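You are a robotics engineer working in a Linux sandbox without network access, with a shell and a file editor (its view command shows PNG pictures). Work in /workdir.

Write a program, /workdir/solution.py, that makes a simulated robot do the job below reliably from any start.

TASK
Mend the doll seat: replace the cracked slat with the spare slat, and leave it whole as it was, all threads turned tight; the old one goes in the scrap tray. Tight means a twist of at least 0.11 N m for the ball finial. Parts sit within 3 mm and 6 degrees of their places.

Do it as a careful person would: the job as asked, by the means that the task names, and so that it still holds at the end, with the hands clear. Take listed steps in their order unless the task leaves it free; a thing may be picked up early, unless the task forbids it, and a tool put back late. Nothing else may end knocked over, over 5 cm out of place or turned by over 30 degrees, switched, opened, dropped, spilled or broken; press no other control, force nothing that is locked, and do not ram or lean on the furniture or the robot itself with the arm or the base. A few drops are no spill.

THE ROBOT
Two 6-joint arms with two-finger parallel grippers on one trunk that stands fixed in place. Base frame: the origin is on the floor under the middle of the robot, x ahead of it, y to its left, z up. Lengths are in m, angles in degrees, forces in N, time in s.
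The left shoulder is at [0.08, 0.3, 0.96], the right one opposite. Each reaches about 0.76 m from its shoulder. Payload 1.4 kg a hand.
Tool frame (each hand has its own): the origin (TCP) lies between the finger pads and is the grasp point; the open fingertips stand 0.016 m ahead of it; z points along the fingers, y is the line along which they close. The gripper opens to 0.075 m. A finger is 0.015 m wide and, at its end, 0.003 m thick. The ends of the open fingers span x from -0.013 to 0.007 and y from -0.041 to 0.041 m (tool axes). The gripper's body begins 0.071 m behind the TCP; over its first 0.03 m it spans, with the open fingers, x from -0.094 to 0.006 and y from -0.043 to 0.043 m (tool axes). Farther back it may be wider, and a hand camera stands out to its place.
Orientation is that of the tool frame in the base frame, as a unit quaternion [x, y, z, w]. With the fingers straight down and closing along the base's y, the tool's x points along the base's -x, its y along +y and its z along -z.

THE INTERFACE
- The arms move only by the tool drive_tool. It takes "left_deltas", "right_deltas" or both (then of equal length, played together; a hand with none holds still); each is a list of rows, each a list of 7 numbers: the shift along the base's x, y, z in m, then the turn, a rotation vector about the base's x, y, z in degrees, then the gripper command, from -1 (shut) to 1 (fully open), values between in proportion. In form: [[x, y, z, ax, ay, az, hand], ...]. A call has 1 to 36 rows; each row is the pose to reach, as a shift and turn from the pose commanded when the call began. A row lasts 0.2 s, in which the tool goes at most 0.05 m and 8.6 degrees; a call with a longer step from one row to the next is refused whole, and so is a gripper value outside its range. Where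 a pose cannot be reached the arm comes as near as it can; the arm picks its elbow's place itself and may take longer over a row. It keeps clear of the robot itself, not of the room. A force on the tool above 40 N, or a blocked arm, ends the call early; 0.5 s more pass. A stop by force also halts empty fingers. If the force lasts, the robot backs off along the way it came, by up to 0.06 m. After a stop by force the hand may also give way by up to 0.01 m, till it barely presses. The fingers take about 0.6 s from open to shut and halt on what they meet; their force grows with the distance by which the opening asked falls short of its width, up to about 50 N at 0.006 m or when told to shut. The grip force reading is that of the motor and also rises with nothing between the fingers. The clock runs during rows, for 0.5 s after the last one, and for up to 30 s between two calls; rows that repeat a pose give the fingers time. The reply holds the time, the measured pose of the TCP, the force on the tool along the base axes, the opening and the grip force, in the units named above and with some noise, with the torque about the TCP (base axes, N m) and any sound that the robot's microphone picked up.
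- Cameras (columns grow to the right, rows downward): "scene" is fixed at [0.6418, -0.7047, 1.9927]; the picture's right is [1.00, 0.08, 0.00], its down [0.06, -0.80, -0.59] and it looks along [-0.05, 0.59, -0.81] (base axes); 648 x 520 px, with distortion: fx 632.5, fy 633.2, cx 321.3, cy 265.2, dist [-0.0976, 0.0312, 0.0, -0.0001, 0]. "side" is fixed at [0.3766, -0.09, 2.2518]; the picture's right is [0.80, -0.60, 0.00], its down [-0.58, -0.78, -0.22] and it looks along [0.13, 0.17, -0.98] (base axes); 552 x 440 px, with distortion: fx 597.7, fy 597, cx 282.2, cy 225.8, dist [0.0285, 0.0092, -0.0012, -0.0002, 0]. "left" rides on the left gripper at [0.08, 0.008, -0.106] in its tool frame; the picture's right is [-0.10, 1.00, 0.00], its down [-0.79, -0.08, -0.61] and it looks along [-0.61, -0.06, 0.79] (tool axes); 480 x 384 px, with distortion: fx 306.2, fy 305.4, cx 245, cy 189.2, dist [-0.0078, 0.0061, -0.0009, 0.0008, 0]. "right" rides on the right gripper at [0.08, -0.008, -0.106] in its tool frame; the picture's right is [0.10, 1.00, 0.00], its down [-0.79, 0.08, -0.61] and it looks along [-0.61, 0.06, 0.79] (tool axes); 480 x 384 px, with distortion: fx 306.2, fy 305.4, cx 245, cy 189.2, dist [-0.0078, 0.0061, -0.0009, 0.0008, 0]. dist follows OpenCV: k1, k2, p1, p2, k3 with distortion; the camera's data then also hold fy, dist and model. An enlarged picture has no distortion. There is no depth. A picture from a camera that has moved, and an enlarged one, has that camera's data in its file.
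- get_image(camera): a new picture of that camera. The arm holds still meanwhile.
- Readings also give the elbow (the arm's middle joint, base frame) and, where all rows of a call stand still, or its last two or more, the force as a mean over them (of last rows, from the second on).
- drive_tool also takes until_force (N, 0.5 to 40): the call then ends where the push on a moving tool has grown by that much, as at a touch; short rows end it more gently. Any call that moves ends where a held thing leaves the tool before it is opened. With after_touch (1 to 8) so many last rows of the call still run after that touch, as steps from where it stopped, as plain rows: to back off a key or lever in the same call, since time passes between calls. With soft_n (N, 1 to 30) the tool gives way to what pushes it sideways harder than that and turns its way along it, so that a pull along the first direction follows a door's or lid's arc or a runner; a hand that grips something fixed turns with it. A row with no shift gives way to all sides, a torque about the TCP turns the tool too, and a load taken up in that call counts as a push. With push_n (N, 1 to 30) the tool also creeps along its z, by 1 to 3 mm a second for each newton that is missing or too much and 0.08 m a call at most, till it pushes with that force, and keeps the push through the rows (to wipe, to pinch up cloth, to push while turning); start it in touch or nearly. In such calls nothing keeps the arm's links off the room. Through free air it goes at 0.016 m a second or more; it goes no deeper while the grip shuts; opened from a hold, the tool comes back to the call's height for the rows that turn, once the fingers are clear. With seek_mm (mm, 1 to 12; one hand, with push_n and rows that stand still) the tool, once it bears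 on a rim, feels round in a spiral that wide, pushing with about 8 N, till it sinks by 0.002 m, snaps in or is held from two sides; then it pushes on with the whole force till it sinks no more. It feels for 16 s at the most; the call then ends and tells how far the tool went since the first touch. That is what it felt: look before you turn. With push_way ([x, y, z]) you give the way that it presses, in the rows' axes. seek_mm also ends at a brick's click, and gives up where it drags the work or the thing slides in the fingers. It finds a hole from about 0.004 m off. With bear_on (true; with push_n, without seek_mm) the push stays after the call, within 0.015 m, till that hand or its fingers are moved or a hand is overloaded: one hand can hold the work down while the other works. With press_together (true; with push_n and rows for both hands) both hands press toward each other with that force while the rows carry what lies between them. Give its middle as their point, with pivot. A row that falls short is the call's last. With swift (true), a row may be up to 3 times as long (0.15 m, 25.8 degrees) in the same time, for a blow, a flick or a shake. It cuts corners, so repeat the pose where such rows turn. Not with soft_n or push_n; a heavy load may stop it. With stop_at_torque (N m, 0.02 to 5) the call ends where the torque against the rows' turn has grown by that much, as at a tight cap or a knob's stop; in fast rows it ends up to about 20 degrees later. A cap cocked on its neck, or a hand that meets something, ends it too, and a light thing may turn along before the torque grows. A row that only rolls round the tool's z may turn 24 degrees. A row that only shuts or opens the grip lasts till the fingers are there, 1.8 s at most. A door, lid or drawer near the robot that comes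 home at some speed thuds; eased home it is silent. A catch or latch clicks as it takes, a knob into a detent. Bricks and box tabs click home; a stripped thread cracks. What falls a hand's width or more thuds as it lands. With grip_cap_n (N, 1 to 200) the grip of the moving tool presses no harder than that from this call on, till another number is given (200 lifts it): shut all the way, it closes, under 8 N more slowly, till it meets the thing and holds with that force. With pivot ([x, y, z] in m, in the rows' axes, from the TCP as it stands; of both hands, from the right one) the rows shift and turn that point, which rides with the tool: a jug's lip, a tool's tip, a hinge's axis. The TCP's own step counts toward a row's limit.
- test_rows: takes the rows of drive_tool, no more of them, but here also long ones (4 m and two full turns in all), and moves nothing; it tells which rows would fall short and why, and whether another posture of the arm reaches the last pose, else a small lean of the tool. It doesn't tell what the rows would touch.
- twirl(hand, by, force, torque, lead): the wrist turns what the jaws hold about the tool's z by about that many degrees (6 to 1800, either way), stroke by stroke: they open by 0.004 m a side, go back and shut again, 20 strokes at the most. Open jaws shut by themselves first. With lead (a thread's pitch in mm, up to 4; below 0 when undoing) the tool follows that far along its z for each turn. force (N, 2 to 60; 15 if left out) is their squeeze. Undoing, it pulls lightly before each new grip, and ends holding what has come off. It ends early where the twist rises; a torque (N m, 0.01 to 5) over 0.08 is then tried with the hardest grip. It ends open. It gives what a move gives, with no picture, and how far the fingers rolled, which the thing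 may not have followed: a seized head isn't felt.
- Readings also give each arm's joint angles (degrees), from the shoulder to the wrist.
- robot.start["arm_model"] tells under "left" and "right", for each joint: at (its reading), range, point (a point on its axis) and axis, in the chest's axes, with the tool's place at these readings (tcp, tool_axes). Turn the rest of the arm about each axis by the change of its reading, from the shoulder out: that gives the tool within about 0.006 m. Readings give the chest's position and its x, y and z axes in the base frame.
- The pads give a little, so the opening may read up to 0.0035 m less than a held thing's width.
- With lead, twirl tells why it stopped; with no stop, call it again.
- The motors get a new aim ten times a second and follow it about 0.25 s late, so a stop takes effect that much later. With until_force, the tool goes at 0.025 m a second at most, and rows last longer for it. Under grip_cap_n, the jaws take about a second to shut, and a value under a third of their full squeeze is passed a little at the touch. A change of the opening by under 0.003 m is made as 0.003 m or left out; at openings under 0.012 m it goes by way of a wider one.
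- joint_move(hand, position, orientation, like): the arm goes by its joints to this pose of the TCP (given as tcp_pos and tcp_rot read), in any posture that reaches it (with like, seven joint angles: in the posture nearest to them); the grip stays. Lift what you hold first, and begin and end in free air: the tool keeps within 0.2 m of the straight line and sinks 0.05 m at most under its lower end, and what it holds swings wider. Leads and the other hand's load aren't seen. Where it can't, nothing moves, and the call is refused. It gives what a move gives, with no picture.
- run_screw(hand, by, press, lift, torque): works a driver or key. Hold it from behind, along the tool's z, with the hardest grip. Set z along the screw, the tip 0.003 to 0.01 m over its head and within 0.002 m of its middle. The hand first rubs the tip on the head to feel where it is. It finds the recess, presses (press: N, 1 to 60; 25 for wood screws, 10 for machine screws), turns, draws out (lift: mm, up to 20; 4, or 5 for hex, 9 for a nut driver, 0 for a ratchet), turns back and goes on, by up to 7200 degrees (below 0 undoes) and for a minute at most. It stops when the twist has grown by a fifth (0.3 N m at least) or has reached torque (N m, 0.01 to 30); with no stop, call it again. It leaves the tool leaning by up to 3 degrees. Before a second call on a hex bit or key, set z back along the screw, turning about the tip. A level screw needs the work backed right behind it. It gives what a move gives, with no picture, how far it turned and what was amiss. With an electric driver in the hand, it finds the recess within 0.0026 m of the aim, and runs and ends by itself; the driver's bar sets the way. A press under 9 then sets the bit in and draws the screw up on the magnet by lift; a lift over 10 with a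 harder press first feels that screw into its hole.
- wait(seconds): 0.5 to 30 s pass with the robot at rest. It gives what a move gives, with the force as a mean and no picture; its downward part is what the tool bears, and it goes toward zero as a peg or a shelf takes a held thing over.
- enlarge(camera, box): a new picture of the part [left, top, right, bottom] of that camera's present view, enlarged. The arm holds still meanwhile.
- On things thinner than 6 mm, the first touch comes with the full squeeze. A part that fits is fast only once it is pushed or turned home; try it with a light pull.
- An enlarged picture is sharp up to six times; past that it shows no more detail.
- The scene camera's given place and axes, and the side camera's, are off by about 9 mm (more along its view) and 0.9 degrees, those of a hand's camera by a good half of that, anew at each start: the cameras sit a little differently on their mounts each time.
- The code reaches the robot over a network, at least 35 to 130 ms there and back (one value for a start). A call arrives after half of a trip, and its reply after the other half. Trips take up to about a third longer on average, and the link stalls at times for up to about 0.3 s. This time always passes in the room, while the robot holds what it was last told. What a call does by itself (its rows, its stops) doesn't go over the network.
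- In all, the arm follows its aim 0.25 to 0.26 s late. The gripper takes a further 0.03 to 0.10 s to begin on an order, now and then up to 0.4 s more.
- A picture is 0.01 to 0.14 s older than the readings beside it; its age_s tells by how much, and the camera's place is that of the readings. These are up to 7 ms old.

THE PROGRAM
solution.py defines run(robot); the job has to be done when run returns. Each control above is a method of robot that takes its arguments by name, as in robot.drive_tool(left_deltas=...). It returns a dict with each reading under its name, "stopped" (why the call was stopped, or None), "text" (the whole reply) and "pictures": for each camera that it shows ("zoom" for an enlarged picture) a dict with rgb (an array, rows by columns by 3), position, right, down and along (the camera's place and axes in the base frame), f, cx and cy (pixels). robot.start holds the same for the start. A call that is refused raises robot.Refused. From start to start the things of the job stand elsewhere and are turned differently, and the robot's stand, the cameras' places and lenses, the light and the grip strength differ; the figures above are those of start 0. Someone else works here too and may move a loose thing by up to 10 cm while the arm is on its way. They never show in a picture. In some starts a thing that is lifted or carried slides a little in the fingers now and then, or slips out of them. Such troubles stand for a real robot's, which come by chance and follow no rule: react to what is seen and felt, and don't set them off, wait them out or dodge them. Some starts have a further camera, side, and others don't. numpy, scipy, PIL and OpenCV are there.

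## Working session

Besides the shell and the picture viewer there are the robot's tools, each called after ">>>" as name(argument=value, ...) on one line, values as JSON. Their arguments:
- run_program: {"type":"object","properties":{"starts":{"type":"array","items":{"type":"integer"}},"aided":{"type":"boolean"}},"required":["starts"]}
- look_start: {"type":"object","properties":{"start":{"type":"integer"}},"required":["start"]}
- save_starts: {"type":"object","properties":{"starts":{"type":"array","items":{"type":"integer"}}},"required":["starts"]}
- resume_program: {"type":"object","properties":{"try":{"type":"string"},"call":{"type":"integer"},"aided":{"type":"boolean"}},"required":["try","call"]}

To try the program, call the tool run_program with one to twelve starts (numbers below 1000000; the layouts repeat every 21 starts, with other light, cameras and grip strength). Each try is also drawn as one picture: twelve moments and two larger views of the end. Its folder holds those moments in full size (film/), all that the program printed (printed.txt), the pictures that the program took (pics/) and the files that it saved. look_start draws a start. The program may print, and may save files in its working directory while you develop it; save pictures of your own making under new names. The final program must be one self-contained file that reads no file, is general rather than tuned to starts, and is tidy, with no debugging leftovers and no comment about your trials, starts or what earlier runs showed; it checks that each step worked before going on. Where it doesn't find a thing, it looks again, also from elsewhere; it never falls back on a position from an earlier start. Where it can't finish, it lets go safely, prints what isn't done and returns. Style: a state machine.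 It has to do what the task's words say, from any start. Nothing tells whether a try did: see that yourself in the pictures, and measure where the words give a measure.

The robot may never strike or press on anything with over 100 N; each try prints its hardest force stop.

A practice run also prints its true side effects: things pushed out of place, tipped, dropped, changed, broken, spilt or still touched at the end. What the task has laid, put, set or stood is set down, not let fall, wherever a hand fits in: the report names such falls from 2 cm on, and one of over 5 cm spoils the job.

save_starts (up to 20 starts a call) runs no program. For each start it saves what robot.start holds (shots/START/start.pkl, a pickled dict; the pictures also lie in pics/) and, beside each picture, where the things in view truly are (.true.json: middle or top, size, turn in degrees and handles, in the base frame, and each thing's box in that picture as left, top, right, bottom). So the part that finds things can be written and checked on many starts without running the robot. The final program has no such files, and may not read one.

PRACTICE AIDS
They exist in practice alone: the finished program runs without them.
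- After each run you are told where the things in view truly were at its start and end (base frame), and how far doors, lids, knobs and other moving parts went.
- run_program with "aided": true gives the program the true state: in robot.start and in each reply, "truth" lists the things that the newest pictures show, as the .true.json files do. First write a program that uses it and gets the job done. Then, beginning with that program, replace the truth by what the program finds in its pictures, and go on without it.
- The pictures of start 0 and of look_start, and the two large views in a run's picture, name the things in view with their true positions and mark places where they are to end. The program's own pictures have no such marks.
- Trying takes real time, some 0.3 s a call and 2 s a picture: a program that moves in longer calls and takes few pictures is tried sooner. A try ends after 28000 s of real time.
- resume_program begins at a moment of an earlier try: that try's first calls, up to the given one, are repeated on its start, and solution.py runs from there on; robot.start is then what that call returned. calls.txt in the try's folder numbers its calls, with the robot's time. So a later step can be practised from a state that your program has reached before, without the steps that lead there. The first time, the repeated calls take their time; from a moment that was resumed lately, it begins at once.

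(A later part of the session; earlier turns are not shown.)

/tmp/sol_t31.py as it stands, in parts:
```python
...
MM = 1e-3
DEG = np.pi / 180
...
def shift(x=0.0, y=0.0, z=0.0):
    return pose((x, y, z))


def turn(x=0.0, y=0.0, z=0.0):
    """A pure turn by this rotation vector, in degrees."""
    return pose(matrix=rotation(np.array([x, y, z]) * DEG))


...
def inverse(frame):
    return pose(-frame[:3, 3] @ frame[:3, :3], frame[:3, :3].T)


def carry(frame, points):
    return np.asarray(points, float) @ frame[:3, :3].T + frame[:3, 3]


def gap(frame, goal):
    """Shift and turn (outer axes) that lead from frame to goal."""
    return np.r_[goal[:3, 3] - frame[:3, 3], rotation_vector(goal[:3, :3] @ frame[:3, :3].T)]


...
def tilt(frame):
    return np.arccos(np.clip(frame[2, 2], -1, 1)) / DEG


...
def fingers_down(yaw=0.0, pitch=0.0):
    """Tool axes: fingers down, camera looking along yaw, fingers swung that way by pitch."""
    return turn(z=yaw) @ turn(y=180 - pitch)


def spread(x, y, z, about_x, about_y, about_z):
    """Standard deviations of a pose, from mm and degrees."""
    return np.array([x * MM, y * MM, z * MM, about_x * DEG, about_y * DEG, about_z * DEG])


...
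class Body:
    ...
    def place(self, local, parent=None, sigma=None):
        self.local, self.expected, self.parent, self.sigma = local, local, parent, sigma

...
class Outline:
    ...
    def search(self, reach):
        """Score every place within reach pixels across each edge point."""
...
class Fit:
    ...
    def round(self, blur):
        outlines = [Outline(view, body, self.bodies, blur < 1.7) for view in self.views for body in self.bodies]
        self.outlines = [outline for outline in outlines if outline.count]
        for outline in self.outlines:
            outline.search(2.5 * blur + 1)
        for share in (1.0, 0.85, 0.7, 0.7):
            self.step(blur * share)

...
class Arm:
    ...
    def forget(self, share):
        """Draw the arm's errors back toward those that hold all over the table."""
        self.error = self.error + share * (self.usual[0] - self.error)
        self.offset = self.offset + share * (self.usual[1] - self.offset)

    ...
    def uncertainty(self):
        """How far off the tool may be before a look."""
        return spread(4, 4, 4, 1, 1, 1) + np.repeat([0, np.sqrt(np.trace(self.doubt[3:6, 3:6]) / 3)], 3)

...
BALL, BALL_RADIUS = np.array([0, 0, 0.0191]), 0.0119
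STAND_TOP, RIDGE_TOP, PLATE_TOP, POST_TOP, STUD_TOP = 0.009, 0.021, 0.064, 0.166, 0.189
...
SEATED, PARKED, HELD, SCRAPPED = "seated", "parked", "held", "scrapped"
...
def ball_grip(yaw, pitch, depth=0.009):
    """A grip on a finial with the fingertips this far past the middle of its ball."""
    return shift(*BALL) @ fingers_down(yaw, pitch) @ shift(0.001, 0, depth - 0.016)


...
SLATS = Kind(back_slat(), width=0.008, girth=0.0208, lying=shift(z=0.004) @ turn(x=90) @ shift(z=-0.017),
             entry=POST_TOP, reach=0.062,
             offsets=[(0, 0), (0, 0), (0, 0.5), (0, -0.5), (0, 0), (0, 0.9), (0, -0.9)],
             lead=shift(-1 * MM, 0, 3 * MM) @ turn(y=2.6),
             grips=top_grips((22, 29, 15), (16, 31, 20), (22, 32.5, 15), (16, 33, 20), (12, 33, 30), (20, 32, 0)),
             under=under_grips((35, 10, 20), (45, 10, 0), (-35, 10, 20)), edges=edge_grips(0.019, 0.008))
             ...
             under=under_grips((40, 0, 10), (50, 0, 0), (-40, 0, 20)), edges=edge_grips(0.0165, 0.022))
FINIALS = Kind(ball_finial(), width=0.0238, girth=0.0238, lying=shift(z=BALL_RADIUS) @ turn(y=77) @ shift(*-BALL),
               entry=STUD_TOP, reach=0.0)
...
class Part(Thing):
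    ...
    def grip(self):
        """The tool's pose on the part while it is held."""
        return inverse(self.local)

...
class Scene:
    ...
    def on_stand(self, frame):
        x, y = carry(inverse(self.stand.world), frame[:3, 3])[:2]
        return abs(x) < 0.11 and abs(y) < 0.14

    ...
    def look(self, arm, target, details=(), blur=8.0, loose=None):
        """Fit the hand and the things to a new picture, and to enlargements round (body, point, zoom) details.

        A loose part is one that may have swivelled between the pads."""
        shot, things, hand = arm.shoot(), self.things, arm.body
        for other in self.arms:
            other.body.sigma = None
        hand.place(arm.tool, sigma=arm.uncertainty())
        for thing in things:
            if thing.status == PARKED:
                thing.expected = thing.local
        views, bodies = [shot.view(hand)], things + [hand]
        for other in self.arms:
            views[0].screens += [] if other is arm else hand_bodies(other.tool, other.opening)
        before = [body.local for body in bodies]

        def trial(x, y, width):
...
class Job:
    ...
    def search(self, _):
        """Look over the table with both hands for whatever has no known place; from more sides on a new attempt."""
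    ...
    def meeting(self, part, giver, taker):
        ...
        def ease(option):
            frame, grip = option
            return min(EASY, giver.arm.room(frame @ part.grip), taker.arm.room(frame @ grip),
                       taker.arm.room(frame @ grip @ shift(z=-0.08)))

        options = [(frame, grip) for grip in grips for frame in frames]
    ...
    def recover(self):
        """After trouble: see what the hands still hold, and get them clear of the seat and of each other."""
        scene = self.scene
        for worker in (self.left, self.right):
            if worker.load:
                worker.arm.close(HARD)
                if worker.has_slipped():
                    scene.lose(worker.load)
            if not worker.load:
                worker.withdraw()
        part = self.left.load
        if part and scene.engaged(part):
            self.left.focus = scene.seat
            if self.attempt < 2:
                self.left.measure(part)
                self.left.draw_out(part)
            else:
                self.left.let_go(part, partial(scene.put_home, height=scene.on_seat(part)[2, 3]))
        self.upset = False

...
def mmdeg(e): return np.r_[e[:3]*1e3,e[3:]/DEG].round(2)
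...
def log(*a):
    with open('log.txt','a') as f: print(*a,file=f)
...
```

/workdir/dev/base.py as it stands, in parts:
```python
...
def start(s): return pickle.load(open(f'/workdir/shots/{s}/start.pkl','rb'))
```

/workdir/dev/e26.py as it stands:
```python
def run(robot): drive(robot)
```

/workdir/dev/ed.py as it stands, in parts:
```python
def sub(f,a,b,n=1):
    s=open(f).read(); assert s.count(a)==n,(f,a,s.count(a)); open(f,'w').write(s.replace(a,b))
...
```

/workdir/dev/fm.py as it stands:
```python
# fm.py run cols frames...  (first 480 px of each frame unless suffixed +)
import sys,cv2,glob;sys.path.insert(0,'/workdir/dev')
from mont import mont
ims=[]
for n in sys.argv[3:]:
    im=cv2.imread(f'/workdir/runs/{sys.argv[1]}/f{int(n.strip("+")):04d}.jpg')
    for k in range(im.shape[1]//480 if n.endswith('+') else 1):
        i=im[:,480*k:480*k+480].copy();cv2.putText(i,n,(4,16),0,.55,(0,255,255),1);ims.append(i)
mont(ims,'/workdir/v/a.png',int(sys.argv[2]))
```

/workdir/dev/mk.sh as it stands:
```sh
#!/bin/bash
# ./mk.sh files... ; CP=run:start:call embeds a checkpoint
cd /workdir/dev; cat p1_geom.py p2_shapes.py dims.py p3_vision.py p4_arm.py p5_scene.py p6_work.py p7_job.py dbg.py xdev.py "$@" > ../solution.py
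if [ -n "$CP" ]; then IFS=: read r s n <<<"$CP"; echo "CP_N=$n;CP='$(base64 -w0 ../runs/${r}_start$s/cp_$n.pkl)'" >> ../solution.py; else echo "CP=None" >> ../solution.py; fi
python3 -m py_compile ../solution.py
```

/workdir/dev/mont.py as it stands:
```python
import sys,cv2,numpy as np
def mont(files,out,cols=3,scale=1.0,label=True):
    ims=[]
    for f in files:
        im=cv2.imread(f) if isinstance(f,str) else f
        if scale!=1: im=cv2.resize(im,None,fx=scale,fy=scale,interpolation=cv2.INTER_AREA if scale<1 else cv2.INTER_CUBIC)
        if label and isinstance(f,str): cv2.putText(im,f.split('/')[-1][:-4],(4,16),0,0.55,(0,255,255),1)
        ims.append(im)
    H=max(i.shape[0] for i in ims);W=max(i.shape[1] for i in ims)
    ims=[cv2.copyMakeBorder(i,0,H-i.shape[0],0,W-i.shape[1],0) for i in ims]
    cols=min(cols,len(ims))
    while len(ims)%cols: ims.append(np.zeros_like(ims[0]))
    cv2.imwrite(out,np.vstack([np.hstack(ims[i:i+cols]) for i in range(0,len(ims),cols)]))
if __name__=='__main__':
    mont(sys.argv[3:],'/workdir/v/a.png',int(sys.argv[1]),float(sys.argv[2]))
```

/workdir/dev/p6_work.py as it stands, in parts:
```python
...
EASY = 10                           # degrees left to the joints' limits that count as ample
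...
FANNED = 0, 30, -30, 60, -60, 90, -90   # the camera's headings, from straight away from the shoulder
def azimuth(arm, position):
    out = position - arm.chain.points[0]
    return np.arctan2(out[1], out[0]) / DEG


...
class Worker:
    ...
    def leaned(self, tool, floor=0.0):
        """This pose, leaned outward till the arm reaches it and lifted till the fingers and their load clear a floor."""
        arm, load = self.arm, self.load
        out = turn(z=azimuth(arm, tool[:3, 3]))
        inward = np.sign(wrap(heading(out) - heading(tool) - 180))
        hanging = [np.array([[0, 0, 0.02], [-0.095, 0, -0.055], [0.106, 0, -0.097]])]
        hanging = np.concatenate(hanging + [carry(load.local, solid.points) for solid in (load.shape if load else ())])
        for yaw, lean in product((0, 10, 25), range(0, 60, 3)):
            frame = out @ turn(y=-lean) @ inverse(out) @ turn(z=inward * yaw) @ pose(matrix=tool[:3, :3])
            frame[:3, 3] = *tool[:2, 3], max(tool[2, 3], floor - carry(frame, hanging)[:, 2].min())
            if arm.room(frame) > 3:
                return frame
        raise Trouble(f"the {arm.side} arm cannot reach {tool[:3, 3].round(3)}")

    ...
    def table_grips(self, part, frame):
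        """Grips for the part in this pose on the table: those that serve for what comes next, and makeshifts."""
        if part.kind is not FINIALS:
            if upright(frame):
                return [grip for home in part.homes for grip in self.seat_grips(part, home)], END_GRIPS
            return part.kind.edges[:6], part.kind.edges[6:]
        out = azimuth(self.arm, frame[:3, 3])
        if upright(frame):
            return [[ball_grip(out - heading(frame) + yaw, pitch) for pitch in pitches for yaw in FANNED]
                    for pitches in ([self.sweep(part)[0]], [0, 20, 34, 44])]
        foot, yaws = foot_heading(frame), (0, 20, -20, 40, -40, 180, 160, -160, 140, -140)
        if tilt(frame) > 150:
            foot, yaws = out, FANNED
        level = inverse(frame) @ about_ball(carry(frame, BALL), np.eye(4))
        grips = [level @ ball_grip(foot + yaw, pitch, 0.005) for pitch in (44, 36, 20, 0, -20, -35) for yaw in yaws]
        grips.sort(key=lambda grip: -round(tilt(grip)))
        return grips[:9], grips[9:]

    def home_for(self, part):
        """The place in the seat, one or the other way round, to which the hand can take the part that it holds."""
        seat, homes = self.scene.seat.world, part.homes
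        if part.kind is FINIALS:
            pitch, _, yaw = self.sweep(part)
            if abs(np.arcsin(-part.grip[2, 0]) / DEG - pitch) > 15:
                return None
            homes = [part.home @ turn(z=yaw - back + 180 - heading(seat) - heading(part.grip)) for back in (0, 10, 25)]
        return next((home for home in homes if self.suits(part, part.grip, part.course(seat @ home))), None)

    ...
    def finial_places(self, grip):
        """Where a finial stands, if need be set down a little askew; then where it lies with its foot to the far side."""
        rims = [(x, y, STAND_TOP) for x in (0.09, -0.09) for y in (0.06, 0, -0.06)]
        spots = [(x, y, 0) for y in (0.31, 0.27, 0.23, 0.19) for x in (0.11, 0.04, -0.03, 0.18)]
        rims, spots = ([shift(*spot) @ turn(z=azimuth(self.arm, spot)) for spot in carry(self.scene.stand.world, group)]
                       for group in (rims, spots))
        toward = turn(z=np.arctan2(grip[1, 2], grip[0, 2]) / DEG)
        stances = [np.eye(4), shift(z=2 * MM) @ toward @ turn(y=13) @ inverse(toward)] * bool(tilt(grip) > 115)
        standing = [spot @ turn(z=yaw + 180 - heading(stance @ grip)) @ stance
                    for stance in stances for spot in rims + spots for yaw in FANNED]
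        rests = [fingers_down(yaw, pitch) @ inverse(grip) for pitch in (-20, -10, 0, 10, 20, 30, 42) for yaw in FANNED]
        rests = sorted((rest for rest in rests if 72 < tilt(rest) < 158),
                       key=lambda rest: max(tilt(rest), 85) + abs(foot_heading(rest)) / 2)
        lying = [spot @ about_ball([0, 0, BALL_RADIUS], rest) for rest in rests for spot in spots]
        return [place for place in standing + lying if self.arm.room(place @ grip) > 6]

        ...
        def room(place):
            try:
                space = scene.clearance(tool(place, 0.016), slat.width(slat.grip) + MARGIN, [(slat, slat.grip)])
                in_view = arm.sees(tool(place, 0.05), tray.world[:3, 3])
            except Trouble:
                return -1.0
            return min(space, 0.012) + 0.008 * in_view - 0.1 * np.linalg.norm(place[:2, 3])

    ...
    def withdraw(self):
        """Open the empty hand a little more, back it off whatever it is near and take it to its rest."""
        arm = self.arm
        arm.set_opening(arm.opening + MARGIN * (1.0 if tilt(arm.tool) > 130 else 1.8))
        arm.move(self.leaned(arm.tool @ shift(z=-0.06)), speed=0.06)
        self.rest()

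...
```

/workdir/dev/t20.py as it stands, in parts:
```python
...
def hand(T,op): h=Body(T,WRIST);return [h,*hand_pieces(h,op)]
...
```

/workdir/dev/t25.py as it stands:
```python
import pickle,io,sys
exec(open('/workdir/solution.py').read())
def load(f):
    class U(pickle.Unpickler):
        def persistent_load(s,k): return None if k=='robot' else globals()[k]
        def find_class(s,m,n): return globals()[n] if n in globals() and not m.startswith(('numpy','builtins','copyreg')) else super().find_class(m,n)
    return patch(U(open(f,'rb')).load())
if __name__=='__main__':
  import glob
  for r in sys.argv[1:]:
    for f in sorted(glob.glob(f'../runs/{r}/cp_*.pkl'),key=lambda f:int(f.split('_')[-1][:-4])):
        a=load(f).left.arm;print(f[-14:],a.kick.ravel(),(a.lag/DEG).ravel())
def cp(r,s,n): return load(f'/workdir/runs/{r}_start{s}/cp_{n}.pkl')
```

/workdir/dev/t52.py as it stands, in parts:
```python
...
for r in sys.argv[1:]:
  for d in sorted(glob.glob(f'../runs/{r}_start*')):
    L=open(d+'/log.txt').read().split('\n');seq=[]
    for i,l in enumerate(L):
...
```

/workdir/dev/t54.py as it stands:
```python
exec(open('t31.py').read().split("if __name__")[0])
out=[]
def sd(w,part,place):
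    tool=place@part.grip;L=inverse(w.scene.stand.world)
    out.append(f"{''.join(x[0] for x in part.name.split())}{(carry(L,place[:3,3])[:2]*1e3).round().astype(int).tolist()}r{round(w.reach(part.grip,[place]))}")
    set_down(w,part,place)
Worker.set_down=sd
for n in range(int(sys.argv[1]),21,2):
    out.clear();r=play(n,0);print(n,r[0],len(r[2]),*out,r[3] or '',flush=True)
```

```bash
cd /workdir/dev; cat > ch4.py <<'E'
from ed import *
sub('p5_scene.py',"""        hand.place(arm.tool, sigma=arm.uncertainty())
        for thing in things:""","""        edge_on = target.status == HELD     # a bar that is held out shows where it is, but hardly how it is turned
        hand.place(arm.tool, sigma=spread(5, 5, 5, 0.1, 0.1, 0.1) if edge_on else arm.uncertainty())
        for thing in things:""",1)
sub('p5_scene.py',"girth=0.0238, lying=shift(z=BALL_RADIUS)","girth=0.031, lying=shift(z=BALL_RADIUS)",1)
sub('p7_job.py',"""            return min(EASY, giver.arm.room(frame @ part.grip), taker.arm.room(frame @ grip),
                       taker.arm.room(frame @ grip @ shift(z=-0.08)))
""","""            return min(EASY, *(worker.arm.room(frame @ tool @ shift(z=-back))
                               for worker, tool in ((giver, part.grip), (taker, grip)) for back in (0, 0.08)))
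""",1)
sub('p7_job.py',"""            if not worker.load:
                worker.withdraw()
""","""            if not worker.load:
                worker.withdraw()
                worker.arm.forget(1.0)
""",1)
sub('p6_work.py',"""        for yaw, lean in product((0, 10, 25), range(0, 60, 3)):""","""        for room, yaw, lean in product((3, 0), (0, 10, 25), range(0, 60, 3)):""",1)
sub('p6_work.py',"            if arm.room(frame) > 3:\n                return frame","            if arm.room(frame) > room:\n                return frame",1)
sub('p6_work.py',"""        grips.sort(key=lambda grip: -round(tilt(grip)))
        return grips[:9], grips[9:]
""","""        grips.sort(key=lambda grip: -round(tilt(grip)))
        end_to_end = [level @ turn(z=foot) @ shift(3.6 * MM) @ ball_grip(side * yaw, pitch, 0.006)
                      for yaw in (90, 70, 110) for pitch in (0, 15, 30) for side in (1, -1)]
        return grips[:9], grips[9:] + end_to_end * bool(tilt(frame) < 130)
""",1)
sub('p6_work.py',"""            if abs(np.arcsin(-part.grip[2, 0]) / DEG - pitch) > 15:
""","""            if part.grip[2, :3] @ fingers_down(0, pitch)[2, :3] < np.cos(15 * DEG):
""",1)
sub('p6_work.py',"""        rims = [(x, y, STAND_TOP) for x in (0.09, -0.09) for y in (0.06, 0, -0.06)]
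        spots = [(x, y, 0) for y in (0.31, 0.27, 0.23, 0.19) for x in (0.11, 0.04, -0.03, 0.18)]
        rims, spots = ([shift(*spot) @ turn(z=azimuth(self.arm, spot)) for spot in carry(self.scene.stand.world, group)]
                       for group in (rims, spots))
""","""        aside = [(0.18, y, 0) for y in (0.19, 0.25)] + [(x, 0.31, 0) for x in (0.11, 0.04, -0.03)]
        rims = [(x, y, STAND_TOP) for x in (0.09, -0.09) for y in (0.06, 0, -0.06)]
        lanes = [(x, y, 0) for y in (0.27, 0.23, 0.19) for x in (0.11, 0.04, -0.03)]
        aside, rims, lanes = ([shift(*spot) @ turn(z=azimuth(self.arm, spot)) for spot in carry(self.scene.stand.world, group)]
                              for group in (aside, rims, lanes))

        def awkward(spot):
            return abs(np.linalg.norm((spot[:3, 3] - self.arm.chain.points[0])[:2]) - 0.42) + 0.1 * self.scene.on_stand(spot)

        spots = sorted(aside + rims, key=awkward) + lanes
""",1)
sub('p6_work.py',"for stance in stances for spot in rims + spots for yaw in FANNED]","for stance in stances for spot in spots for yaw in FANNED]",1)
sub('p6_work.py',"for rest in rests for spot in spots]","for rest in rests for spot in aside + lanes]",1)
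E
python3 ch4.py; ./mk.sh e26.py; cp ../solution.py /tmp/sol_t31.py
python3 t54.py 0 > /tmp/a & python3 t54.py 1 > /tmp/b; wait; cat /tmp/a /tmp/b | sort -n; CP=063:39:448 ./mk.sh e26.py; echo 'UNTIL="fetch"' >> ../solution.py
```

```text
0 True 29 rf[-30, 310]r15 lf[40, 310]r71 tr[40, 245]r34 ts[40, 200]r35 ms[40, 160]r36 ss[0, 127]r39 
1 True 29 rf[-30, 310]r52 lf[180, 190]r57 tr[40, 245]r54 ts[40, 200]r57 ms[40, 160]r50 ss[0, 127]r54 
2 True 27 rf[180, 190]r15 lf[180, 250]r64 tr[40, 245]r28 ts[40, 200]r33 ms[40, 160]r33 
3 True 27 rf[-30, 310]r17 lf[180, 190]r67 tr[40, 245]r44 ts[40, 200]r53 ms[40, 160]r59 
4 True 29 rf[-30, 310]r38 lf[180, 190]r55 tr[40, 245]r50 ts[40, 200]r53 ms[40, 160]r44 ss[0, 127]r49 
5 True 29 rf[180, 190]r35 lf[-30, 310]r46 tr[40, 245]r41 ts[40, 200]r43 ms[40, 160]r45 ss[0, 127]r55 
6 True 27 rf[180, 190]r26 lf[180, 250]r65 tr[40, 245]r26 ts[40, 200]r25 ms[40, 160]r25 
7 True 29 rf[180, 190]r38 lf[180, 250]r64 tr[40, 245]r37 ts[40, 200]r38 ms[40, 160]r39 ss[0, 127]r51 
8 True 29 rf[180, 190]r33 lf[-30, 310]r46 tr[40, 245]r44 ts[40, 200]r46 ms[40, 160]r48 ss[0, 127]r56 
9 True 29 rf[40, 310]r36 lf[180, 190]r54 tr[40, 245]r52 ts[40, 200]r50 ms[40, 160]r41 ss[0, 127]r49 
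10 True 29 rf[180, 190]r34 lf[180, 250]r71 tr[40, 245]r35 ts[40, 200]r35 ms[40, 160]r36 ss[0, 127]r51 
11 True 27 rf[180, 190]r34 lf[180, 250]r70 tr[40, 245]r33 ts[40, 200]r34 ms[40, 160]r35 
12 True 27 rf[90, 60]r60 lf[180, 190]r66 tr[40, 200]r30 ts[40, 160]r35 ms[0, 127]r30 
13 True 29 rf[-30, 310]r22 lf[180, 250]r56 tr[40, 245]r40 ts[40, 200]r42 ms[40, 160]r43 ss[0, 127]r27 
14 True 27 rf[180, 190]r41 lf[180, 250]r61 tr[40, 245]r32 ts[40, 200]r36 ms[40, 160]r37 
15 True 27 rf[-30, 310]r24 lf[180, 190]r19 tr[40, 245]r43 ts[40, 200]r51 ms[40, 160]r53 
16 True 29 rf[180, 190]r33 lf[-30, 310]r64 tr[40, 245]r50 ts[40, 200]r53 ms[40, 160]r51 ss[0, 127]r56 
17 True 30 rf[180, 250]r29 lf[40, 310]r45 tr[40, 245]r30 ts[40, 200]r29 ms[40, 160]r30 ss[-20, 127]r39 
18 True 29 rf[180, 190]r37 lf[-30, 310]r33 tr[40, 245]r47 ts[40, 200]r49 ms[40, 160]r48 ss[0, 127]r53 
19 True 29 rf[-90, 60]r53 lf[40, 310]r64 tr[40, 245]r23 ts[40, 200]r23 ms[40, 160]r22 ss[0, 127]r49 
20 True 27 rf[90, 60]r58 lf[180, 190]r61 tr[40, 245]r28 ts[40, 200]r40 ms[40, 160]r46 
```

>>> resume_program(try="063_start39", call=448, aided=true)

```text
start 39: the program ran to its end; ended at 969 s after 56 calls; force stops 0; side effects: none; picture: runs/064_start39/film.png
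truly, at the start (base frame, m): doll seat frame middle [0.388, 0.084, 0.815], turned 18.0 degrees; spare slat middle [0.2, 0.285, 0.746], turned -48.0 degrees; back slat middle [0.37, 0.14, 0.835], turned 18.0 degrees; back slat middle [0.37, 0.14, 0.869], turned 18.0 degrees; top rail middle [0.37, 0.14, 0.903], turned 18.0 degrees; ball finial middle [0.301, 0.118, 0.916], turned 18.0 degrees; ball finial middle [0.438, 0.162, 0.916], turned 18.0 degrees; cracked slat middle [0.37, 0.14, 0.801], turned 18.0 degrees; scrap top [0.585, -0.113, 0.724], turned -55.0 degrees; slat stand middle [0.222, 0.305, 0.73], turned -48.0 degrees; scrap tray middle [0.585, -0.113, 0.737], turned -55.0 degrees
truly, at the end (base frame, m): doll seat frame middle [0.391, 0.084, 0.815], turned 18.0 degrees; spare slat middle [0.2, 0.285, 0.746], turned -48.0 degrees; back slat middle [0.369, 0.383, 0.737], turned -48.0 degrees; back slat middle [0.403, 0.408, 0.737], turned -49.0 degrees; top rail middle [0.438, 0.433, 0.736], turned -49.0 degrees; ball finial middle [0.33, 0.278, 0.744], turned 130.0 degrees; ball finial middle [0.208, 0.413, 0.744], turned 11.0 degrees; cracked slat middle [0.599, -0.138, 0.728], turned 115.0 degrees; scrap top [0.585, -0.113, 0.724], turned -55.0 degrees; slat stand middle [0.222, 0.305, 0.73], turned -48.0 degrees; scrap tray middle [0.585, -0.113, 0.737], turned -55.0 degrees
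```

```bash
cd /workdir/dev; cut -c1-170 ../runs/064_start39/log.txt | head -36; python3 fm.py 064_start39 4 $(grep -o "look#[0-9]*" ../runs/064_start39/log.txt | cut -c6- | head -8); cat > t61.py <<'E'
exec(open('t25.py').read().replace('__main__','x'))
import glob,re
for d in sorted(sum([glob.glob(f'../runs/{r}_start*') for r in sys.argv[1:]],[])):
    L=open(d+'/log.txt').read();m=re.search(r'## cp (\d+) scrap',L);h=re.search(r'## cp (\d+) hand_over',L)
    if not m or not h: continue
    j=load(f'{d}/cp_{m[1]}.pkl');g=j.cracked.grip
    e=min((mmdeg(gap(np.eye(4),inverse(u)@g)) for u in SLATS.under),key=np.linalg.norm)
    seg=L[h.start():m.start()]
    print(d[-12:],e,'aligns',seg.count('align'),'ball',carry(g,[0,0,.016]).round(3))
E
python3 t61.py 063 064
```

```text
## cp 448 hand_over cracked slat t=873.3
      look#453 [-0.2 -0.  -0.5 -2.1  1.2 -0.3] seat [377. 138.] 19 cracke:170/178
      look#457 [-0.2  0.1 -0.4 -2.8 -0.4 -0.5] seat [377. 138.] 19 cracke:30/30
      look#459 [-0.1 -0.5  0.2 -2.8 -0.3 -0.6] seat [377. 138.] 19 cracke:58/61
      look#461 [ 0.   0.1 -0.6 -2.6 -0.2 -0.6] seat [377. 138.] 19 cracke:62/67
893 align [11.91  5.66  2.28  1.61  0.33 -3.12]
      look#463 [ 0.1  0.3 -0.5 -2.9 -0.  -0.6] seat [377. 138.] 19 cracke:64/69
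894 align [ 4.54  0.14  0.57 -0.61 -0.78  1.37]
      look#470 [ 0.2  0.3 -0.9 -2.4  0.  -0.7] seat [377. 138.] 19 cracke:67/72
901 align [ 4.07 -2.67 -0.38 -0.18 -0.09 -0.3 ]
      look#477 [ 0.2  0.3 -1.  -2.2 -0.  -0.7] seat [377. 138.] 19 cracke:69/71
907 align [ 1.87  0.98  0.58  0.23 -0.24  0.75]
      look#479 [ 0.1  0.3 -0.9 -2.3 -0.1 -0.7] seat [377. 138.] 19 cracke:38/38
      look#486 [ 0.1  0.3 -0.9 -2.3 -0.1 -0.7] seat [377. 138.] 19 cracke:221/307
## cp 486 scrap cracked slat t=919.9
920 tray place [  0.     0.     0.     0.     0.   177.75] 0.02
      look#489 [-0.   0.3  1.6 -4.4 -0.5 -0.8] seat [377. 137.] 19 seat:67/80 stand:19/24 tray:35/42 cracke:75/85 toprai:11/11 spares:5/8
      look#491 [-0.2  0.8  1.2 -5.1 -0.7 -0.5] seat [382. 134.] 20 seat:25/32 tray:225/249 cracke:39/88 topsla:6/11 toprai:15/16
      look#494 [-0.2  0.8  1.2 -5.1 -0.8 -0.5] seat [383. 134.] 19 seat:25/44 tray:281/339 cracke:144/299 middle:0/2 topsla:19/32 toprai:16/16
952 sink 14.9 of 17.1
954 sink 5.7 of 17.1
956 sink 0.4 of 17.1
      look#500 [-0.3  0.7  1.3 -5.  -0.9 -0.6] seat [383. 134.] 19 seat:1/5 stand:0/3 tray:20/25 cracke:41/86 middle:0/4 topsla:11/14 toprai:16/17
      truth ('cracked', 606, -133, 749, 122.0, 168)
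## cp 504 end t=968.7
{'drive_tool': [32, 95.8], 'joint_move': [5, 4.9], 'get_image': [13, 7.7], 'enlarge': [6, 7.7]}
/063_start11 [ 1.25 -0.12 -0.41 -0.38 -2.21  0.13] aligns 1 ball [0.04 0.   0.03]
/063_start12 [ 2.31 -0.4   0.78  0.77 -4.03  0.48] aligns 1 ball [0.04 0.   0.03]
/063_start20 [-4.49 -4.25  0.89  2.05 -9.62  0.81] aligns 10 ball [0.05 0.01 0.02]
s/063_start3 [ 4.29  0.38  1.67  0.2  -4.15 -0.03] aligns 1 ball [ 0.04 -0.    0.03]
/063_start36 [-0.88 -3.64 -3.25 -0.54 -7.49  1.45] aligns 14 ball [0.04 0.   0.02]
/063_start37 [-0.06 -2.11 -4.07  0.06 -6.16  0.89] aligns 3 ball [0.04 0.   0.02]
/063_start38 [ 5.74 -1.47 -3.29 -2.51 -2.02  0.91] aligns 1 ball [0.03 0.   0.02]
/063_start41 [ 2.73 -0.54 -2.49  0.25  2.05  0.16] aligns 2 ball [0.04 0.   0.02]
/063_start42 [ 4.62 -1.06 -3.13 -1.85 -0.32  0.99] aligns 1 ball [0.04 0.   0.02]
/063_start43 [-0.31 -0.81 -2.03 -1.66  6.18  0.6 ] aligns 1 ball [0.04 0.   0.02]
/064_start39 [ 4.09 -4.41 -4.28  1.25 -5.65  1.79] aligns 4 ball [0.04 0.01 0.02]
```

View /workdir/v/a.png

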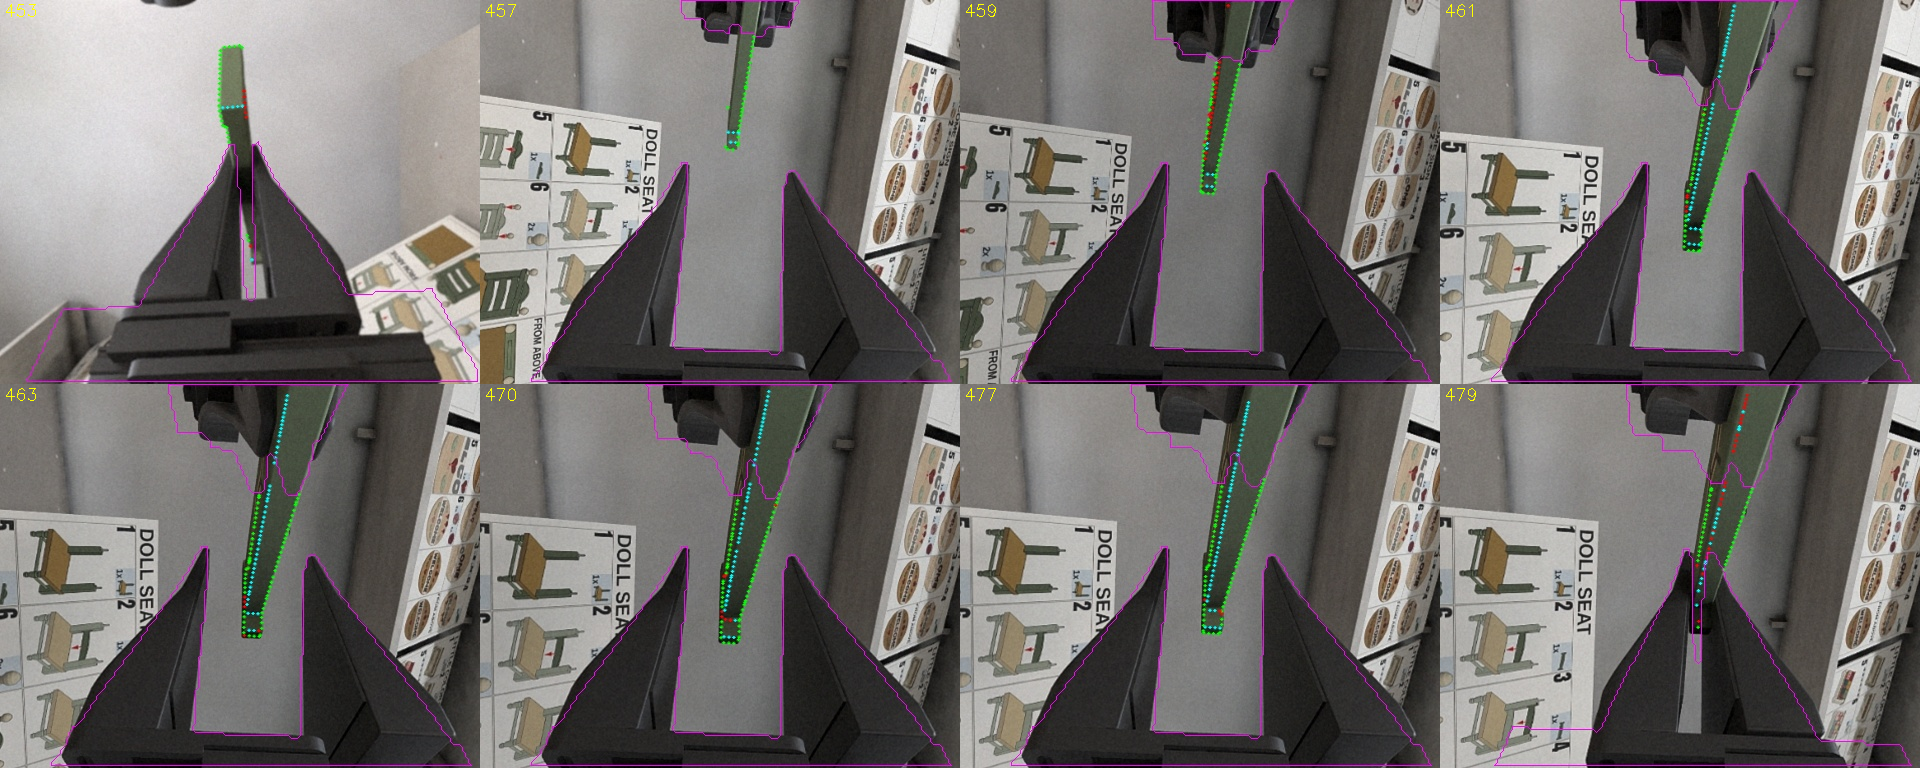

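```bash
cd /workdir/dev; ./mk.sh e26.py; cp ../solution.py /tmp/sol_t31.py; wc -l p*.py dims.py ../solution.py; cat t57.py; (timeout 500 python3 t57.py 0 21 > /tmp/t57a.txt 2>&1 &) ; timeout 500 python3 t57.py 21 42 > /tmp/t57b.txt 2>&1; sleep 5; tail -30 /tmp/t57a.txt /tmp/t57b.txt
```

```text
    94 p1_geom.py
    75 p2_shapes.py
   350 p3_vision.py
   400 p4_arm.py
   486 p5_scene.py
   770 p6_work.py
   320 p7_job.py
    15 plot.py
    62 dims.py
  2672 ../solution.py
  5244 total
exec(open('t31.py').read().split("if __name__")[0])
out=[];RNG=[0]
def sd(w,part,place):
    L=inverse(w.scene.stand.world)
    if part.kind is FINIALS:
        out.append(f"park{(carry(L,place[:3,3])[:2]*1e3).round().astype(int).tolist()}t{round(tilt(place))}")
        if not upright(place):
            w.aloft(place@part.grip);b=carry(place,BALL);part.place(about_ball(b,turn(z=foot_heading(place)+180+RNG[0].normal(0,12))@turn(y=max(RNG[0].choice([74,90]),tilt(place)-RNG[0].uniform(5,50)))));w.scene.put_aside(part);return
    set_down(w,part,place)
Worker.set_down=sd
def tk(w,part,grip):
    if part.kind is FINIALS: out.append(f"take t{round(tilt(grip))} p{round(np.arcsin(-grip[2,0])/DEG)}")
    take(w,part,grip)
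Worker.take=tk
def trial(i):
    rng=RNG[0]=np.random.default_rng(i);j=world(i%21,2);sc=j.scene;done=False;k=0;what=None
    while (st:=j.next_step()) and k<70:
        k+=1
        if not done and st[0].__name__=='fetch' and st[1] is sc.finials[i%2]:
            done=True;p=st[1];out.clear()
            for _ in range(200):
                a=rng.uniform(0,6.28);c=p.world[:2,3]+rng.uniform(.04,.1)*np.array([np.cos(a),np.sin(a)]);inv=rng.random()<.5
                F=about_ball([*c,TABLE+BALL_RADIUS+STAND_TOP*sc.on_stand(on_table(*c))],turn(z=rng.uniform(0,360))@turn(y=180 if inv else rng.choice([74,90])))
                if clearance([Body(F,p.shape)],[t for t in sc.things if t is not p])>-.0005 and sc.fits_in(p,F) and carry(inverse(sc.stand.world),F[:3,3])[0]>-.15: break
            p.place(F);sc.put_aside(p);what='inv' if inv else 'lie',(carry(inverse(sc.stand.world),F[:3,3])[:2]*1e3).round().astype(int).tolist(),round(float(np.hypot(c[0]-.06,c[1]-.3)),2),round(1e3*clearance([p],[t for t in sc.things if t is not p and t is not sc.stand],.1))
        try: st[0](*st[1:])
        except Trouble as e: return False,what,e
    return st is None,what,''
for i in range(int(sys.argv[1]),int(sys.argv[2]),2):
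    t=time.time();r=trial(i);print(i,*r,len(out),*out[:6],round(time.time()-t),flush=True)tail: option used in invalid context -- 3
```

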